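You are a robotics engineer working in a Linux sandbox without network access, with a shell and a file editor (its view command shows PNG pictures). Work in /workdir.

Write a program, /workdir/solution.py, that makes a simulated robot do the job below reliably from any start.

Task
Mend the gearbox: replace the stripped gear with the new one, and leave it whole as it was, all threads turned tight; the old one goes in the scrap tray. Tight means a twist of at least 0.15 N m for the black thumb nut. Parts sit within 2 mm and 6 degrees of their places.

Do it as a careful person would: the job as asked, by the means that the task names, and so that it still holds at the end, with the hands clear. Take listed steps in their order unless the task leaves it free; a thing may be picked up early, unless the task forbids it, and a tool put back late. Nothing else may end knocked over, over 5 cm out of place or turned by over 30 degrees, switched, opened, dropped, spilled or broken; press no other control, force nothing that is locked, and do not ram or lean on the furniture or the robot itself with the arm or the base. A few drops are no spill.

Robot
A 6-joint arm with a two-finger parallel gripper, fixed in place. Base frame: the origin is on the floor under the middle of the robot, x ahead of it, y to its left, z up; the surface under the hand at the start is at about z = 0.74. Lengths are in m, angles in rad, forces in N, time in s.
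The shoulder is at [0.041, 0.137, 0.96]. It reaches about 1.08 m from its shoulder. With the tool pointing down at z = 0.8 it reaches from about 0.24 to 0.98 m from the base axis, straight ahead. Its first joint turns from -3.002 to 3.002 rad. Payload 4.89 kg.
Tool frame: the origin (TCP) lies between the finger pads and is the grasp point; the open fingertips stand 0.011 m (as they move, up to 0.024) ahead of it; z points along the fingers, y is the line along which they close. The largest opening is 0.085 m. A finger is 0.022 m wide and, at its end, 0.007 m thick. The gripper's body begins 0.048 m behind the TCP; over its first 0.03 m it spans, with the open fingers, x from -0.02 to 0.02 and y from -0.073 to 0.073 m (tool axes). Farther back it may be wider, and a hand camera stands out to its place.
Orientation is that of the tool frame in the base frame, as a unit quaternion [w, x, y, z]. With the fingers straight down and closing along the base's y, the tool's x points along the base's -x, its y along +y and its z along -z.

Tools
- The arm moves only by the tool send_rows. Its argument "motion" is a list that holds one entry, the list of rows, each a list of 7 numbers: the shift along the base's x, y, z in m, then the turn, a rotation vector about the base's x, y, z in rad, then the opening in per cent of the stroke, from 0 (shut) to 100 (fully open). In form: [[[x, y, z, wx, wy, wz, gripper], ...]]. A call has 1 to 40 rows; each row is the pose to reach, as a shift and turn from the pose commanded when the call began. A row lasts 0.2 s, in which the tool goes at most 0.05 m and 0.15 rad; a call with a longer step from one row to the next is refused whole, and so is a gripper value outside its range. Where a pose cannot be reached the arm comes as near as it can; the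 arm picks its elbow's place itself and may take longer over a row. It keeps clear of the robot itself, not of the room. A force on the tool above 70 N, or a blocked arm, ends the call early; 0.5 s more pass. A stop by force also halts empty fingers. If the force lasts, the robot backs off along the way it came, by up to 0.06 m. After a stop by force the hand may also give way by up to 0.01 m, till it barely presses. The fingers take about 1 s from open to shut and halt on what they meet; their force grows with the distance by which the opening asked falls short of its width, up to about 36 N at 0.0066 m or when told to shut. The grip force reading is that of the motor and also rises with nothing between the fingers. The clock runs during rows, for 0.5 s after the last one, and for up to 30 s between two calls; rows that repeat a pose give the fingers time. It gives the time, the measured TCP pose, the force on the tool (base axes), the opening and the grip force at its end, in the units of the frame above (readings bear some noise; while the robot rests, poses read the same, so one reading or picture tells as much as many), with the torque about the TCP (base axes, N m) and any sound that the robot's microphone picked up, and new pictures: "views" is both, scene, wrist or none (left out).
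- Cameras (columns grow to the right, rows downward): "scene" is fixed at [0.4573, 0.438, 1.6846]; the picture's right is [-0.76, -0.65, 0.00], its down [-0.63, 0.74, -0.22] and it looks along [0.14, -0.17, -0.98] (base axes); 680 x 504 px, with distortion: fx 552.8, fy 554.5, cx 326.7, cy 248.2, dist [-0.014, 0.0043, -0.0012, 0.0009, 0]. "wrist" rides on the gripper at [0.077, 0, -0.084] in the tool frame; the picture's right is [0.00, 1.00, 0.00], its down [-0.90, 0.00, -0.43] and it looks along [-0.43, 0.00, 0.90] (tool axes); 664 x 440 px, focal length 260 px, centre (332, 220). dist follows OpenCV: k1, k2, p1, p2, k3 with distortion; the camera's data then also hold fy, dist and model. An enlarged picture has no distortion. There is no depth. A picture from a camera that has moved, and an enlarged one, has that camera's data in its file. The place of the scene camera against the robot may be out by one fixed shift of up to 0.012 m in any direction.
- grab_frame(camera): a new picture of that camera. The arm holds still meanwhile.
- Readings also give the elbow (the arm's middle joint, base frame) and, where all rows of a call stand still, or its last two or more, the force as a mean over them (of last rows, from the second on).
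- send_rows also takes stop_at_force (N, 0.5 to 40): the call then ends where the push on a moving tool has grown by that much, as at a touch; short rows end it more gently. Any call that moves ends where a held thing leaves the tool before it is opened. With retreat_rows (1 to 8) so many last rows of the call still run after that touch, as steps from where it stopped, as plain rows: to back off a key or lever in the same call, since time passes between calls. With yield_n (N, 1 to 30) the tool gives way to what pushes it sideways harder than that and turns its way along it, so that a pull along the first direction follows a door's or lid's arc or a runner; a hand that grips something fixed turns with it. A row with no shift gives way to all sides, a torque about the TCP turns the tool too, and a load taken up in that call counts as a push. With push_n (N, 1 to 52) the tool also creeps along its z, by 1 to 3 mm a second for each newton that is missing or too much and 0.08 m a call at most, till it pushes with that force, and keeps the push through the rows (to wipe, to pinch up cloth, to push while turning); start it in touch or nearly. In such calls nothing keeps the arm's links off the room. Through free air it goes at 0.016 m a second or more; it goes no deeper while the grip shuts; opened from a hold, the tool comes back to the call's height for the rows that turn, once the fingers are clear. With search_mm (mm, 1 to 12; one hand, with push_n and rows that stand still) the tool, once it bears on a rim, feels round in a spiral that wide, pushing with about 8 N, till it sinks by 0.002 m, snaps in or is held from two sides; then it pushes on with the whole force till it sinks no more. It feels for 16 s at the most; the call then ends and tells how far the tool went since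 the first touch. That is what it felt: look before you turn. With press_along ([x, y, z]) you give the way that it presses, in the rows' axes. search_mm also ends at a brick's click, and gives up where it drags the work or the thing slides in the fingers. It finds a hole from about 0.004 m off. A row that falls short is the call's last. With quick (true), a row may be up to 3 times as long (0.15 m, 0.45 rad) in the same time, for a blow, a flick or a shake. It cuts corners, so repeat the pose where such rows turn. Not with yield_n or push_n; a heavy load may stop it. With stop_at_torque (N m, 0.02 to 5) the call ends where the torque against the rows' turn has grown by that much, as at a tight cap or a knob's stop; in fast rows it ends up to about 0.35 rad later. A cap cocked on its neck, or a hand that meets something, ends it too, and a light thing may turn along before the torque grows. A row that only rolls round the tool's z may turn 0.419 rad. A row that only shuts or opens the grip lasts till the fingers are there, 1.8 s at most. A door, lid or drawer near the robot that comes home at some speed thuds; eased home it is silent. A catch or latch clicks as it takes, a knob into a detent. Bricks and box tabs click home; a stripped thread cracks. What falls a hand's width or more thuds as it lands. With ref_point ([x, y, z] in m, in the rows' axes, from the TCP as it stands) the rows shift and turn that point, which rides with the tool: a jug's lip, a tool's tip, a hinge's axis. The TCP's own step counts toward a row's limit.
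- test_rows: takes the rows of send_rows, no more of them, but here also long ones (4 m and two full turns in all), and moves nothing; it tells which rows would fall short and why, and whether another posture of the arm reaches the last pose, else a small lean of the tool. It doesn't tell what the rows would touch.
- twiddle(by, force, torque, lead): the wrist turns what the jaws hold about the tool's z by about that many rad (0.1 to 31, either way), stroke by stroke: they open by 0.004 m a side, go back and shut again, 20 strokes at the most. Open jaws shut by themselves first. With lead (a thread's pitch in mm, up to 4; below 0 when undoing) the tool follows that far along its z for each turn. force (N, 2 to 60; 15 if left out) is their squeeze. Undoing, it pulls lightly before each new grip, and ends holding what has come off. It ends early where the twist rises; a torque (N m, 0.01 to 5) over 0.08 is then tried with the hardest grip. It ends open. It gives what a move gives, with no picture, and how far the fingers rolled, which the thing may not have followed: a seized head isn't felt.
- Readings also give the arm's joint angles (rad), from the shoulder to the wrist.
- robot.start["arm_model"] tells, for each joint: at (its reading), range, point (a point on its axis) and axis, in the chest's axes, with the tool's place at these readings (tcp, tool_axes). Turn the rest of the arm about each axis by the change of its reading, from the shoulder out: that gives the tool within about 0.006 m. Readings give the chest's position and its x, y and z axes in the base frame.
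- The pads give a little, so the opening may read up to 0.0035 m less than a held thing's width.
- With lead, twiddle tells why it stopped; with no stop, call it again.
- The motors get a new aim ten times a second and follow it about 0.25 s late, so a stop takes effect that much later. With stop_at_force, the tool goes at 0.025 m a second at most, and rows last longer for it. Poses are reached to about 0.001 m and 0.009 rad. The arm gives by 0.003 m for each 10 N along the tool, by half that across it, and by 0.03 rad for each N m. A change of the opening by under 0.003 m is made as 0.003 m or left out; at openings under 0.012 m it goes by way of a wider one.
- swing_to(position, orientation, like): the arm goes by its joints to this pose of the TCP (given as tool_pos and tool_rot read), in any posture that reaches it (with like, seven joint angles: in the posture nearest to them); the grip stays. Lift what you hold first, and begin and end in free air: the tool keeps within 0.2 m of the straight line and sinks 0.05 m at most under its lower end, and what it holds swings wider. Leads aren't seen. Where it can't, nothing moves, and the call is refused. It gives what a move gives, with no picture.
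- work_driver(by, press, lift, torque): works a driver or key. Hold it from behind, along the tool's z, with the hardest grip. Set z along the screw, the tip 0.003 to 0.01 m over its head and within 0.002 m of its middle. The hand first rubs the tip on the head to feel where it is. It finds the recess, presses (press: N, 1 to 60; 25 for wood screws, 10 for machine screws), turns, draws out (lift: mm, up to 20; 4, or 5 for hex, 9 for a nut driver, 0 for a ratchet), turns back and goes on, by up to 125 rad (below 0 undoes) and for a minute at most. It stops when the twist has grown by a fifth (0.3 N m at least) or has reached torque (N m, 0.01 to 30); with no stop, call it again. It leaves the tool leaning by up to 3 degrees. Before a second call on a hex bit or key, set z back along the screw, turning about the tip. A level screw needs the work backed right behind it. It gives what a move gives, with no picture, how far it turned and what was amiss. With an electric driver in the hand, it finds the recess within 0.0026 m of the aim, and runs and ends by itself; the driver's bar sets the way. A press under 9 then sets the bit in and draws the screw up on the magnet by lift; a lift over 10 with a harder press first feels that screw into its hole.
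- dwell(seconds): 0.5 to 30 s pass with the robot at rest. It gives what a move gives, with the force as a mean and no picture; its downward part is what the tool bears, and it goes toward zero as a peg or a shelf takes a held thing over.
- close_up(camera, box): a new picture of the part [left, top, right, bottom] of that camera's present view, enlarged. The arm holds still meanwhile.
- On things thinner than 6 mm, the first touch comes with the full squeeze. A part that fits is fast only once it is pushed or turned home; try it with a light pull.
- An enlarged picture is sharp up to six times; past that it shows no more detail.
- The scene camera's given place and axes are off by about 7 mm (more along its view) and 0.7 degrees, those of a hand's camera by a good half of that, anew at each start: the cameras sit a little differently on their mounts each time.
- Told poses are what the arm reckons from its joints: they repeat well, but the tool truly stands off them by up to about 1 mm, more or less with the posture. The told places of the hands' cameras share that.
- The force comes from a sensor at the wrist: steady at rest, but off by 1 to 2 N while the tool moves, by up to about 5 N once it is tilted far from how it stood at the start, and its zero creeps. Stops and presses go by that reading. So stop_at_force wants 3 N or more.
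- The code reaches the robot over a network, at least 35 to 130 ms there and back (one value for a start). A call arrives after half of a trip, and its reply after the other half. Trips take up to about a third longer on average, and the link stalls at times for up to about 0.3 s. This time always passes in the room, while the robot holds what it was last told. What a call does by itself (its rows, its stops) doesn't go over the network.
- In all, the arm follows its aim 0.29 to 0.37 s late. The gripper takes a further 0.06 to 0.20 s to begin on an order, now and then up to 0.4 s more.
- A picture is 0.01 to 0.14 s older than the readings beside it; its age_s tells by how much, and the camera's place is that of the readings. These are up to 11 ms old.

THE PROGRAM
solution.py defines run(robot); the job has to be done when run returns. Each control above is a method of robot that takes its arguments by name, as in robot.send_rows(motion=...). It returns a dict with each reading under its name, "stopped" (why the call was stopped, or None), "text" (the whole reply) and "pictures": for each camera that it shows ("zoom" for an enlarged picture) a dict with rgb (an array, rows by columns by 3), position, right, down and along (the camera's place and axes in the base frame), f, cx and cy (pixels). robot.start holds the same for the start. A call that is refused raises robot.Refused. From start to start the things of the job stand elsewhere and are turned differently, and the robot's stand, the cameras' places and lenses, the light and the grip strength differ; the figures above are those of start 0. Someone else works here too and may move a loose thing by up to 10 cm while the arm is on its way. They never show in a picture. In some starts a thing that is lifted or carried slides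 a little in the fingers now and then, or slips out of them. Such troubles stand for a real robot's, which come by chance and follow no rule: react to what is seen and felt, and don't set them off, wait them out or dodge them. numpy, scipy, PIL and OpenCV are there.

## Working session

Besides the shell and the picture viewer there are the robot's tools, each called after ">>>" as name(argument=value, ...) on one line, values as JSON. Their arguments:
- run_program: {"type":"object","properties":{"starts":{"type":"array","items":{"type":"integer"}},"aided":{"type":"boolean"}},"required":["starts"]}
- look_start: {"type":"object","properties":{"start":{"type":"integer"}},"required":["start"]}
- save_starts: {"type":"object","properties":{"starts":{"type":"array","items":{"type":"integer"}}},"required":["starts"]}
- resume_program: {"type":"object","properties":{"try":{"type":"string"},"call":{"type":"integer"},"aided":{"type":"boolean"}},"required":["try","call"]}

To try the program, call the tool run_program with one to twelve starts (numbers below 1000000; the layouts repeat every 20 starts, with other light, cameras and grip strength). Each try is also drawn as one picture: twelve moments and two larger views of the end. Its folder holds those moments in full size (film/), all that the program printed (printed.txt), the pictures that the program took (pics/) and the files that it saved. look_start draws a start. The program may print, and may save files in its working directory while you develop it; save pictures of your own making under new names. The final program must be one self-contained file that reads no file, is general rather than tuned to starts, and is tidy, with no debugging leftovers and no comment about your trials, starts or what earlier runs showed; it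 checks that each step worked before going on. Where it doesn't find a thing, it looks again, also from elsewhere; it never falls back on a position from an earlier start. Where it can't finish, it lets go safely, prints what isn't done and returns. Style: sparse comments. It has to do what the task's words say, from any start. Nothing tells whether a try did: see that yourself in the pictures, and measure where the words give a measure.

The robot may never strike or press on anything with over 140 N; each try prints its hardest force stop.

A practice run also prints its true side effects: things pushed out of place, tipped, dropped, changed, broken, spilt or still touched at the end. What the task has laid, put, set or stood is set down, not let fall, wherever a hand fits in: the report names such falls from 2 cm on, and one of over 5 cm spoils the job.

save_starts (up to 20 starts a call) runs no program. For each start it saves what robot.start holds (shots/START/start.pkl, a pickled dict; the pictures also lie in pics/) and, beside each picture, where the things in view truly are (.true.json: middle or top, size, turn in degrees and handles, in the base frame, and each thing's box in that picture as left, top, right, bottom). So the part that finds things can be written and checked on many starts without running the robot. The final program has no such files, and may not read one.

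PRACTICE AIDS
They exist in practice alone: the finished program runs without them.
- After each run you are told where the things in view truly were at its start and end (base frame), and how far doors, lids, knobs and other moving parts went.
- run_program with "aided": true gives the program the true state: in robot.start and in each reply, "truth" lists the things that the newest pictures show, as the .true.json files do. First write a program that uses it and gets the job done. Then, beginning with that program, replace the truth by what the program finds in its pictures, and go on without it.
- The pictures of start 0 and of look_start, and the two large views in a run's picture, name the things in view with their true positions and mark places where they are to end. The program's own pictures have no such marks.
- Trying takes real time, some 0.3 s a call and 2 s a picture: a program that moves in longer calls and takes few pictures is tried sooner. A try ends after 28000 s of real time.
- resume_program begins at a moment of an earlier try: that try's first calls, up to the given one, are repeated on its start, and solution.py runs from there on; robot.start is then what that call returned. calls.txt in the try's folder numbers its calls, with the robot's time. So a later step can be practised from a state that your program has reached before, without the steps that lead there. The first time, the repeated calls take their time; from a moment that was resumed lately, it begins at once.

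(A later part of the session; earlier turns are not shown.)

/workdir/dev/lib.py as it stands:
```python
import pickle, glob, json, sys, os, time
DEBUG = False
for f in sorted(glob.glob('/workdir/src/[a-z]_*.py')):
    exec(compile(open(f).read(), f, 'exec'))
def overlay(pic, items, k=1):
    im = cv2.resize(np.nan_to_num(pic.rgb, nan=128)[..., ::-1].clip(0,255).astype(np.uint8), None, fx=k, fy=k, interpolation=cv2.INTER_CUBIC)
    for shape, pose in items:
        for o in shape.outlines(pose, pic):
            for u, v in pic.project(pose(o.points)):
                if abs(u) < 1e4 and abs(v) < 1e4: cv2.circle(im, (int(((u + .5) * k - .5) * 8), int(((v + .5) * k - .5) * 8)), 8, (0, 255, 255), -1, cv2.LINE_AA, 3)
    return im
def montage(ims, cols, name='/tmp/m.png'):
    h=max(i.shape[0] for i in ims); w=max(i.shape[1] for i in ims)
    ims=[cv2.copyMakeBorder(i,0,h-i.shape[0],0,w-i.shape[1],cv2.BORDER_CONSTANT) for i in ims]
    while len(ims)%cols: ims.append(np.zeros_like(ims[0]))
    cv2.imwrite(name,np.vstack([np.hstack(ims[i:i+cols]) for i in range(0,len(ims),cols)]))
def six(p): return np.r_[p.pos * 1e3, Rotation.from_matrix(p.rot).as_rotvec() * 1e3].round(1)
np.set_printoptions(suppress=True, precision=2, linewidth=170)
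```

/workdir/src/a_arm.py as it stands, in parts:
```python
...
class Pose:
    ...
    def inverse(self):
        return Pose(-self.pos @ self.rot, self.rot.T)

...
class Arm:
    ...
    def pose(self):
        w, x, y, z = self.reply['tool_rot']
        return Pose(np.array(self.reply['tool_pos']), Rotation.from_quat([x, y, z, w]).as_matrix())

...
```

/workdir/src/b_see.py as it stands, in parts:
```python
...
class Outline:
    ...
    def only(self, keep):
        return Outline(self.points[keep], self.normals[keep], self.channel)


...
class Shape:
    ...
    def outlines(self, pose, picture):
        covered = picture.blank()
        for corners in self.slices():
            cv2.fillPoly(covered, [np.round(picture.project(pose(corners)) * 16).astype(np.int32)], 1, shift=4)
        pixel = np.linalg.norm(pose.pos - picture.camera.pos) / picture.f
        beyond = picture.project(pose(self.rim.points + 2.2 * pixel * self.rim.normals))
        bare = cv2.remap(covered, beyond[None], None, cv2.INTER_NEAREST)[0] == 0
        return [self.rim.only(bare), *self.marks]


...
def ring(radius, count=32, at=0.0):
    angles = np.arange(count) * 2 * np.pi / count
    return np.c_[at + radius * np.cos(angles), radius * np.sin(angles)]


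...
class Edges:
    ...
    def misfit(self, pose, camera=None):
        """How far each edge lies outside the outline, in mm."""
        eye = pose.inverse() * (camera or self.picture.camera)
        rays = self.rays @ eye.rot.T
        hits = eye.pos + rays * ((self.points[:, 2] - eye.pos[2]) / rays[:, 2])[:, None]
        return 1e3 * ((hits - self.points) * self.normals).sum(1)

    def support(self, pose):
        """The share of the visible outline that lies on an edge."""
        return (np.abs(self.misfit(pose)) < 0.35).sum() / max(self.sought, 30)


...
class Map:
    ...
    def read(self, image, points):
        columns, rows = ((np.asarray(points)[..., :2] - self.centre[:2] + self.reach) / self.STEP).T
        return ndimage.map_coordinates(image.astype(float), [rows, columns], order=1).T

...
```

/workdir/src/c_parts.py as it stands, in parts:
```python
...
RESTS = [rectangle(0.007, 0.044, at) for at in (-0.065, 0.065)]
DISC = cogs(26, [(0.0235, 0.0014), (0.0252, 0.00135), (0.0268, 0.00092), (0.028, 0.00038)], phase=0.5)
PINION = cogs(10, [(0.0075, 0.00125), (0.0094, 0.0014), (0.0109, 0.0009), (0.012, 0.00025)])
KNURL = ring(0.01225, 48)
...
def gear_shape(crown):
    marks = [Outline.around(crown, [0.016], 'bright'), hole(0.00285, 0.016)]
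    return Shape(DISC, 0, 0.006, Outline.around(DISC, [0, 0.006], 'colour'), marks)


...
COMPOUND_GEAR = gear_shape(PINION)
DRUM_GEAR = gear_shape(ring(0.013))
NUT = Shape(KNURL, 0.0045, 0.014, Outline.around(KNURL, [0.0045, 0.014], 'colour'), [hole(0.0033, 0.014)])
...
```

View /tmp/m.png

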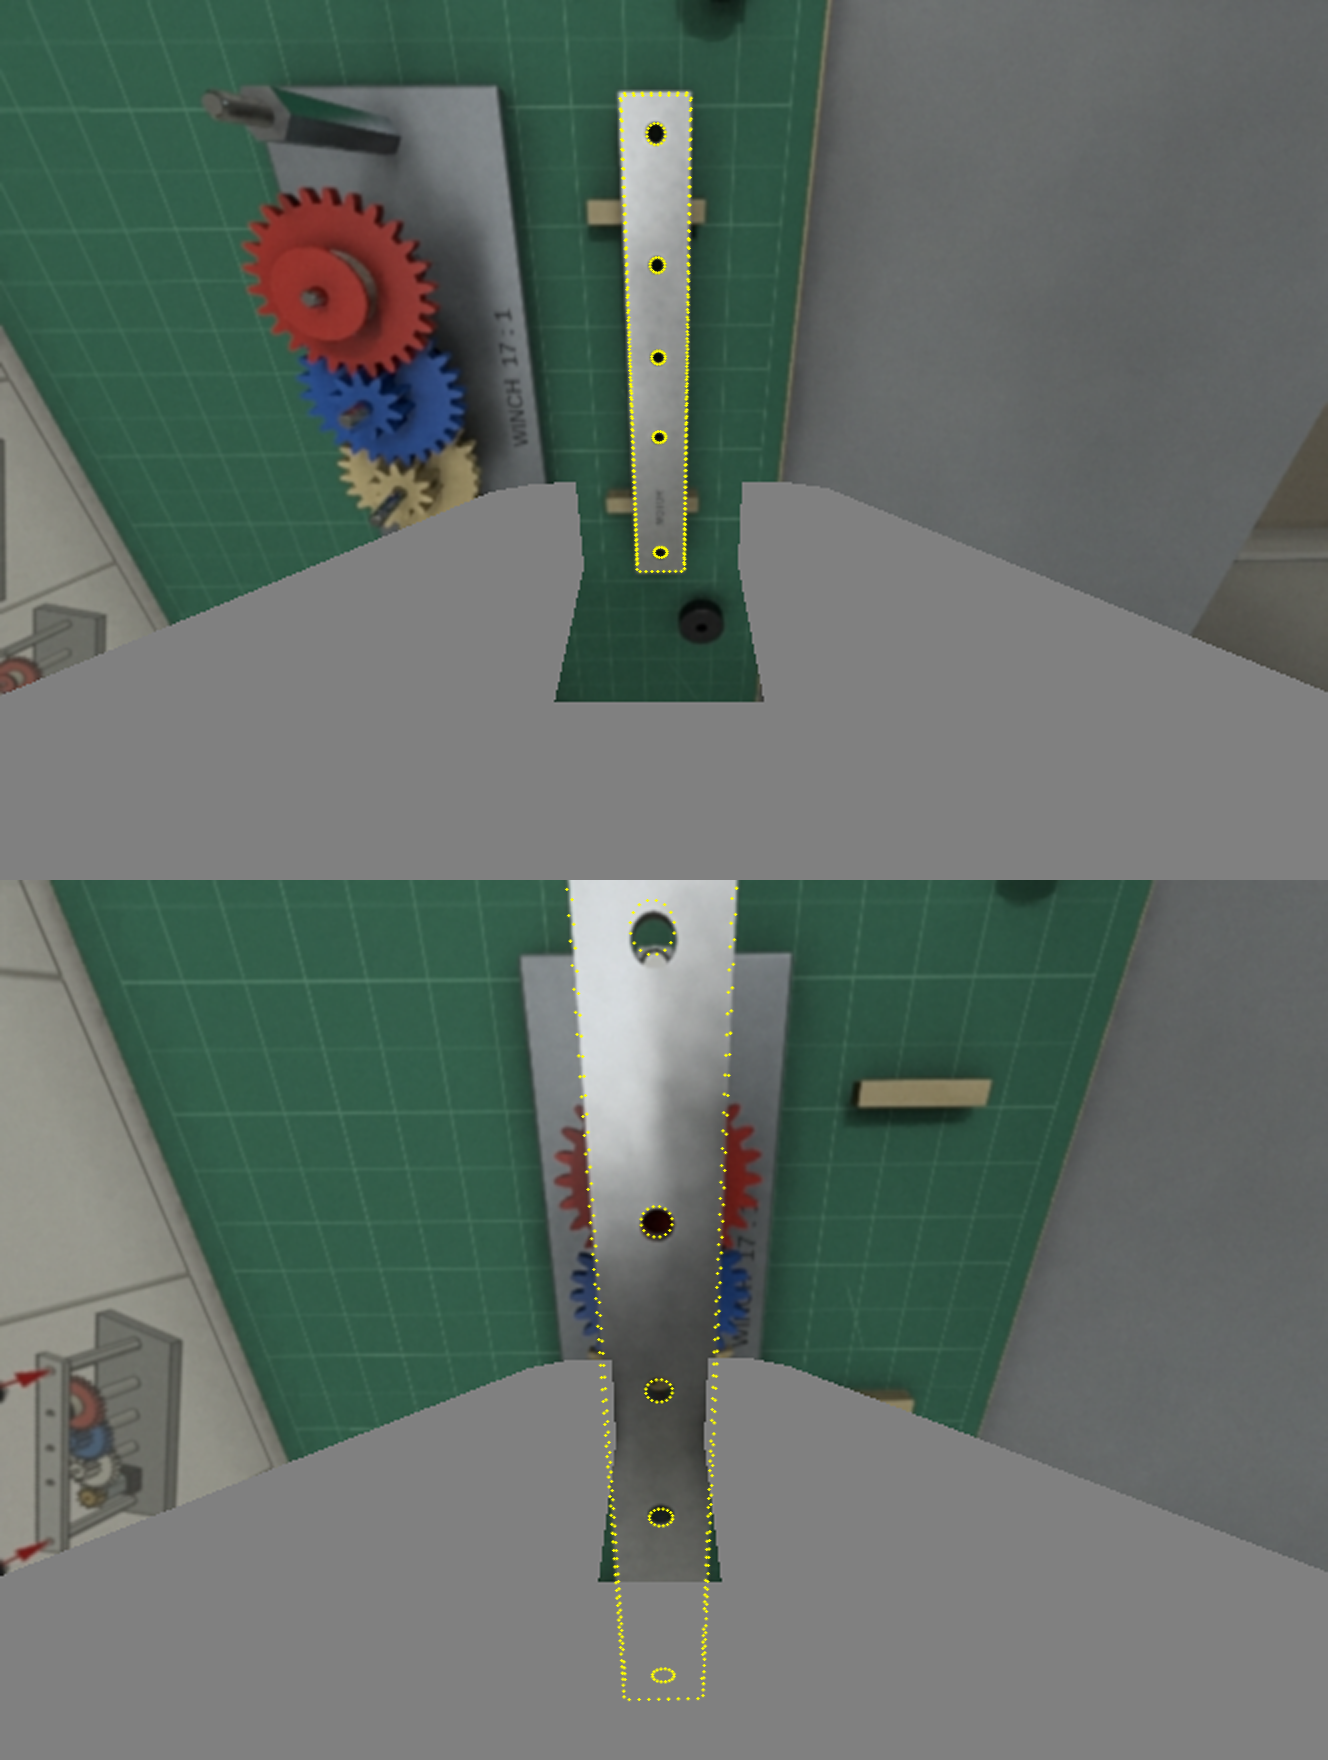

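```bash
cd /workdir && python3 - <<'E'
s=open('src/b_see.py').read()
s=s.replace("""        return [self.rim.only(bare), *self.marks]
""","""        facing = ((pose.inverse()(picture.camera.pos) - self.rim.points) * self.rim.normals).sum(1) > 0
        return [self.rim.only(bare & (facing == (self.rim.points[:, 2] < self.top))), *self.marks]
""")
s=s.replace("""        return (np.abs(self.misfit(pose)) < 0.35).sum() / max(self.sought, 30)
""","""        pixel = 1e3 * np.linalg.norm(pose.pos - self.picture.camera.pos) / self.picture.f
        return float((np.abs(self.misfit(pose)) < 0.25 + 0.4 * pixel).sum() / max(self.sought, 30))
""")
open('src/b_see.py','w').write(s)
s=open('src/c_parts.py').read()
s=s.replace("[(0.0235, 0.0014), (0.0252, 0.00135), (0.0268, 0.00092), (0.028, 0.00038)]","[(0.0231, 0.00135), (0.0249, 0.0013), (0.0264, 0.0009), (0.02762, 0.00038)]")
s=s.replace("[(0.0075, 0.00125), (0.0094, 0.0014), (0.0109, 0.0009), (0.012, 0.00025)]","[(0.0075, 0.0014), (0.0093, 0.0015), (0.0107, 0.001), (0.0118, 0.0003)]")
s=s.replace("gear_shape(ring(0.013))","gear_shape(ring(0.0128))")
open('src/c_parts.py','w').write(s)
E
python3 dev/t4.py | tail -n +6 | cut -c1-260 | head -24; python3 dev/t3.py | tail -16
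```

```text
[ 1.1  2.1  5.  -2.6 -0.3  6.2] [-0.9 -0.   0.   0.   0.  -1.6] [0.55, 0.89, 0.5, 0.91, 0.79]
007/red_put 0/z0/r23:-1.03 0/z0/r24:-0.12 0/z0/r26:-0.01 0/z0/r27:-0.02 0/z0/r28:+0.01 0/z6/r23:+0.00 0/z6/r24:+0.01 0/z6/r26:+0.07 0/z6/r27:+0.03 0/z6/r28:-0.03 1/z16/r13:-0.02 2/z16/r3:-0.01
007/blue_put 0/z0/r24:-0.10 0/z0/r26:+0.02 0/z0/r27:+0.01 0/z0/r28:+0.01 0/z6/r23:-0.05 0/z6/r24:-0.04 0/z6/r26:+0.01 0/z6/r27:-0.04 0/z6/r28:-0.10 1/z16/r7:+0.00 1/z16/r8:+0.05 1/z16/r10:+0.06 1/z16/r11:+0.05 1/z16/r12:-0.08 2/z16/r3:-0.01
007/new 0/z0/r23:+0.05 0/z0/r24:+0.05 0/z0/r26:+0.04 0/z0/r27:-0.00 0/z0/r28:-0.00 0/z6/r23:-0.11 0/z6/r24:-0.02 0/z6/r26:+0.03 0/z6/r27:-0.04 0/z6/r28:-0.17 1/z16/r7:-0.02 1/z16/r8:+0.03 1/z16/r10:+0.02 1/z16/r11:+0.07 1/z16/r12:-0.03 2/z16/r3:-0.02
004/put0 0/z4/r0:-0.11 0/z14/r0:-0.02 1/z14/r0:+0.02
004/put1 0/z4/r0:-0.08 0/z14/r0:-0.01 1/z14/r0:+0.01
006/bar_put 0/z5/r0:+0.27 0/z5/r1:+0.55 1/z5/r0:-0.20 2/z5/r0:-0.16 3/z5/r0:-0.04 4/z5/r0:-0.16 5/z5/r0:-0.37
009/barset 0/z5/r0:+0.10 1/z5/r0:+0.26 2/z5/r0:+0.43 3/z5/r0:+0.51 5/z5/r0:+0.41
007/red_up 0/z0/r23:-0.06 0/z0/r24:-0.12 0/z0/r26:-0.08 0/z0/r27:-0.17 0/z0/r28:-0.08 0/z6/r23:-0.14 0/z6/r24:-0.05 0/z6/r26:-0.03 0/z6/r27:-0.03 0/z6/r28:-0.19 1/z16/r13:+0.06 2/z16/r3:-0.06
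[-0.8 -0.   0.   0.   0.  -5.8]
007/blue_up 0/z0/r23:+0.09 0/z0/r24:+0.05 0/z0/r26:+0.08 0/z0/r27:+0.02 0/z0/r28:-0.02 0/z6/r23:-0.07 0/z6/r24:-0.05 0/z6/r26:-0.06 0/z6/r27:-0.28 0/z6/r28:-0.78 1/z16/r7:-0.09 1/z16/r8:-0.01 1/z16/r10:-0.02 1/z16/r11:+0.04 2/z16/r3:-0.03
[ 0.4  0.1  0.   0.   0.  -1.1]
008/new_up 0/z0/r23:+0.09 0/z0/r24:+0.04 0/z0/r26:+0.08 0/z0/r27:+0.02 0/z0/r28:+0.03 0/z6/r23:-0.27 0/z6/r24:+0.06 0/z6/r26:+0.06 0/z6/r27:-0.04 0/z6/r28:-0.36 1/z16/r7:-0.02 1/z16/r8:-0.08 1/z16/r10:+0.05 1/z16/r11:+0.13 1/z16/r12:+0.45 2/z16/r3:-0.01
[ 0.  -0.   0.   0.   0.   4.6]
004/held0 0/z4/r0:-0.04 0/z14/r0:-0.04 1/z14/r0:+0.06
[-1.2  0.1 -2.   0.   0.   0. ]
004/held1 0/z4/r0:-0.38 0/z14/r0:-0.39 1/z14/r0:+0.02
[ 0.9  0.1 -2.   0.   0.   0. ]
006/bar_up 0/z5/r0:+0.09 1/z5/r0:+0.22 2/z5/r0:+0.31 3/z5/r0:+0.16 4/z5/r0:+0.13
[ 0.6 -0.1  0.   0.   0.  -0.1]
1 [-2.  -2.   6.4 -6.4 -4.1  6.5] [-0.2 -0.1  0.   0.   0.   1.5] [0.89, 0.92, 0.89, 0.91]
   0.83 [-0.05  0.28] 0.007 0/z0/r24:-0.18 0/z0/r26:+0.05 0/z0/r27:-0.02 0/z0/r28:-0.02 0/z6/r23:-0.13 0/z6/r24:+0.01 0/z6/r26:+0.03 0/z6/r27:-0.06 0/z6/r28:-0.15 1/z16/r7:-0.03 1/z16/r8:-0.03 1/z16/r10:-0.09 1/z16/r11:-0.05 1/z16/r12:-0.14 2/z16/r3:-0.07
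8 [ 4.4  0.2  5.   9.2 -8.   6.4] [-0.2 -0.1  0.   0.   0.  -4. ] [0.9, 0.91, 0.9, 0.92]
   0.78 [-0.04  0.25] -0.001 0/z0/r24:-0.08 0/z0/r26:+0.09 0/z0/r27:-0.06 0/z0/r28:-0.04 0/z6/r23:-0.13 0/z6/r24:+0.01 0/z6/r26:+0.02 0/z6/r27:-0.05 0/z6/r28:-0.22 1/z16/r7:-0.05 1/z16/r8:-0.01 1/z16/r10:-0.06 1/z16/r11:-0.01 1/z16/r12:-0.19 2/z16/r3:-0.09
007/red_up 0.8 [ -0.6  -0.    0.3   1.4 -18.3  -4.9] 0.05
007/blue_up 0.8 [  0.5   0.1  -0.2  -0.1 -17.9  -0.8] 0.03
008/new_up 0.83 [  0.4   0.    0.5  -0.5 -15.9   4.2] 0.03
004/held0 0.94 [-1.2  0.1 -2.1 -0.2 -2.8 -0. ] 0.02
004/held1 0.96 [ -0.5   0.1  -4.2  -0.1 -22.8  -0. ] 0.02
006/bar_up 0.9 [ 0.4 -0.1  0.4  0.  -4.7 -0.2] 0.04
007/stripped_up 0.82 [ -0.1   0.    0.6  -0.5 -18.   -1.1] 0.03
007/blue_grip 0.68 [  0.4   0.1  -0.3  -0.1 -13.8  -1.1] 0.03
007/red_put 0.93 [-0.4  0.8  0.   0.   0.  -5.2] 0.06
007/blue_put 0.92 [-0.5  0.2  0.   0.   0.  -2.4] 0.06
007/new 0.95 [ -0.2  -0.    0.    0.    0.  859.1] 0.06
004/put0 0.84 [-0.3  0.4  0.   0.   0.   0. ] 0.02
006/bar_put 0.88 [-0.4  0.   0.   0.   0.  -4.1] 0.09
007/stripped_put 0.78 [-0.4 -0.3  0.   0.   0.  -3.8] 0.06
006/red 0.92 [-0.4  0.   0.   0.   0.  -3.6] 0.06
009/barset 0.61 [-0.  -2.3  0.   0.   0.  35.6] 0.09
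```

```bash
cd /workdir && for t in 0.0056 0.0052; do sed -i -E "s/return Shape\(DISC, 0, [0-9.]+, Outline.around\(DISC, \[0, [0-9.]+\]/return Shape(DISC, 0, $t, Outline.around(DISC, [0, $t]/" src/c_parts.py; python3 dev/t3.py | tail -16 | grep -v -E "held|bar|put0"; python3 dev/t4.py | tail -n 3 | cut -c1-200; done
```

```text
007/red_up 0.83 [-0.7 -0.   0.5  2.  -6.3 -4.9] 0.03
007/blue_up 0.82 [ 0.5  0.1  0.  -0.2 -8.9 -0.7] 0.03
008/new_up 0.82 [ 0.5  0.   0.7 -0.5 -6.5  4.3] 0.03
007/stripped_up 0.86 [-0.1  0.   0.9 -0.4 -8.7 -1.4] 0.03
007/blue_grip 0.69 [ 0.4  0.1 -0.  -0.1 -4.7 -0.9] 0.03
007/red_put 0.9 [-0.5  0.8  0.   0.   0.  -5.1] 0.07
007/blue_put 0.9 [-0.6  0.2  0.   0.   0.  -2.5] 0.06
007/new 0.95 [ -0.3  -0.    0.    0.    0.  859.1] 0.07
007/stripped_put 0.82 [-0.4 -0.3  0.   0.   0.  -2.7] 0.07
006/red 0.92 [-0.5  0.1  0.   0.   0.  -3.9] 0.06
   0.81 [ 0.45 -0.36] -0.004 0/z0/r24:+0.02 0/z0/r26:+0.10 0/z0/r27:+0.05 0/z0/r28:+0.03 0/z6/r23:-0.02 0/z6/r24:+0.04 0/z6/r26:+0.07 0/z6/r27:+0.01 0/z6/r28:-0.06 1/z16/r7:-0.10 1/z16/r8:-0.00 1/z16/
10 [ 1.3 -0.5  5.  -2.3 -1.1  0.3] [-0.  -0.   0.   0.   0.  -2.2] [0.85, 0.92, 0.89, 0.89]
   0.81 [ 0.09 -0.31] -0.004 0/z0/r23:+0.06 0/z0/r24:+0.27 0/z0/r26:+0.18 0/z0/r27:+0.06 0/z0/r28:-0.02 0/z6/r23:+0.00 0/z6/r24:+0.03 0/z6/r26:+0.06 0/z6/r27:-0.01 0/z6/r28:-0.07 1/z16/r7:-0.07 1/z16/
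007/red_up 0.83 [-0.4 -0.   1.   2.2 -0.2 -4.9] 0.03
007/blue_up 0.83 [ 0.6  0.   0.4 -0.1 -1.  -0.7] 0.03
008/new_up 0.81 [ 0.5  0.   1.  -0.4  1.6  4. ] 0.03
007/stripped_up 0.85 [-0.   0.   1.2 -0.3 -0.5 -1.2] 0.03
007/blue_grip 0.69 [ 0.5  0.1  0.4 -0.2  2.6 -0.9] 0.03
007/red_put 0.76 [-0.8  0.8  0.   0.   0.  -5.1] 0.06
007/blue_put 0.88 [-0.8  0.2  0.   0.   0.  -3.1] 0.07
007/new 0.93 [ -0.4  -0.    0.    0.    0.  855.3] 0.08
007/stripped_put 0.82 [-0.5 -0.3  0.   0.   0.  -0.1] 0.06
006/red 0.92 [-0.6  0.1  0.   0.   0.  -4.1] 0.07
   0.81 [ 0.57 -0.37] -0.004 0/z0/r23:-0.91 0/z0/r24:+0.19 0/z0/r26:+0.18 0/z0/r27:+0.15 0/z0/r28:+0.08 0/z5/r23:+0.09 0/z5/r24:+0.09 0/z5/r26:+0.12 0/z5/r27:+0.07 0/z5/r28:+0.04 1/z16/r7:-0.03 1/z16/
10 [ 1.3 -0.5  5.  -2.3 -1.1  0.3] [-0.  -0.   0.   0.   0.  -2.2] [0.85, 0.92, 0.89, 0.89]
   0.82 [ 0.19 -0.32] -0.007 0/z0/r23:+0.15 0/z0/r24:+0.36 0/z0/r26:+0.24 0/z0/r27:+0.12 0/z0/r28:+0.07 0/z5/r23:+0.14 0/z5/r24:+0.12 0/z5/r26:+0.16 0/z5/r27:+0.10 0/z5/r28:+0.06 1/z16/r7:-0.04 1/z16/
```

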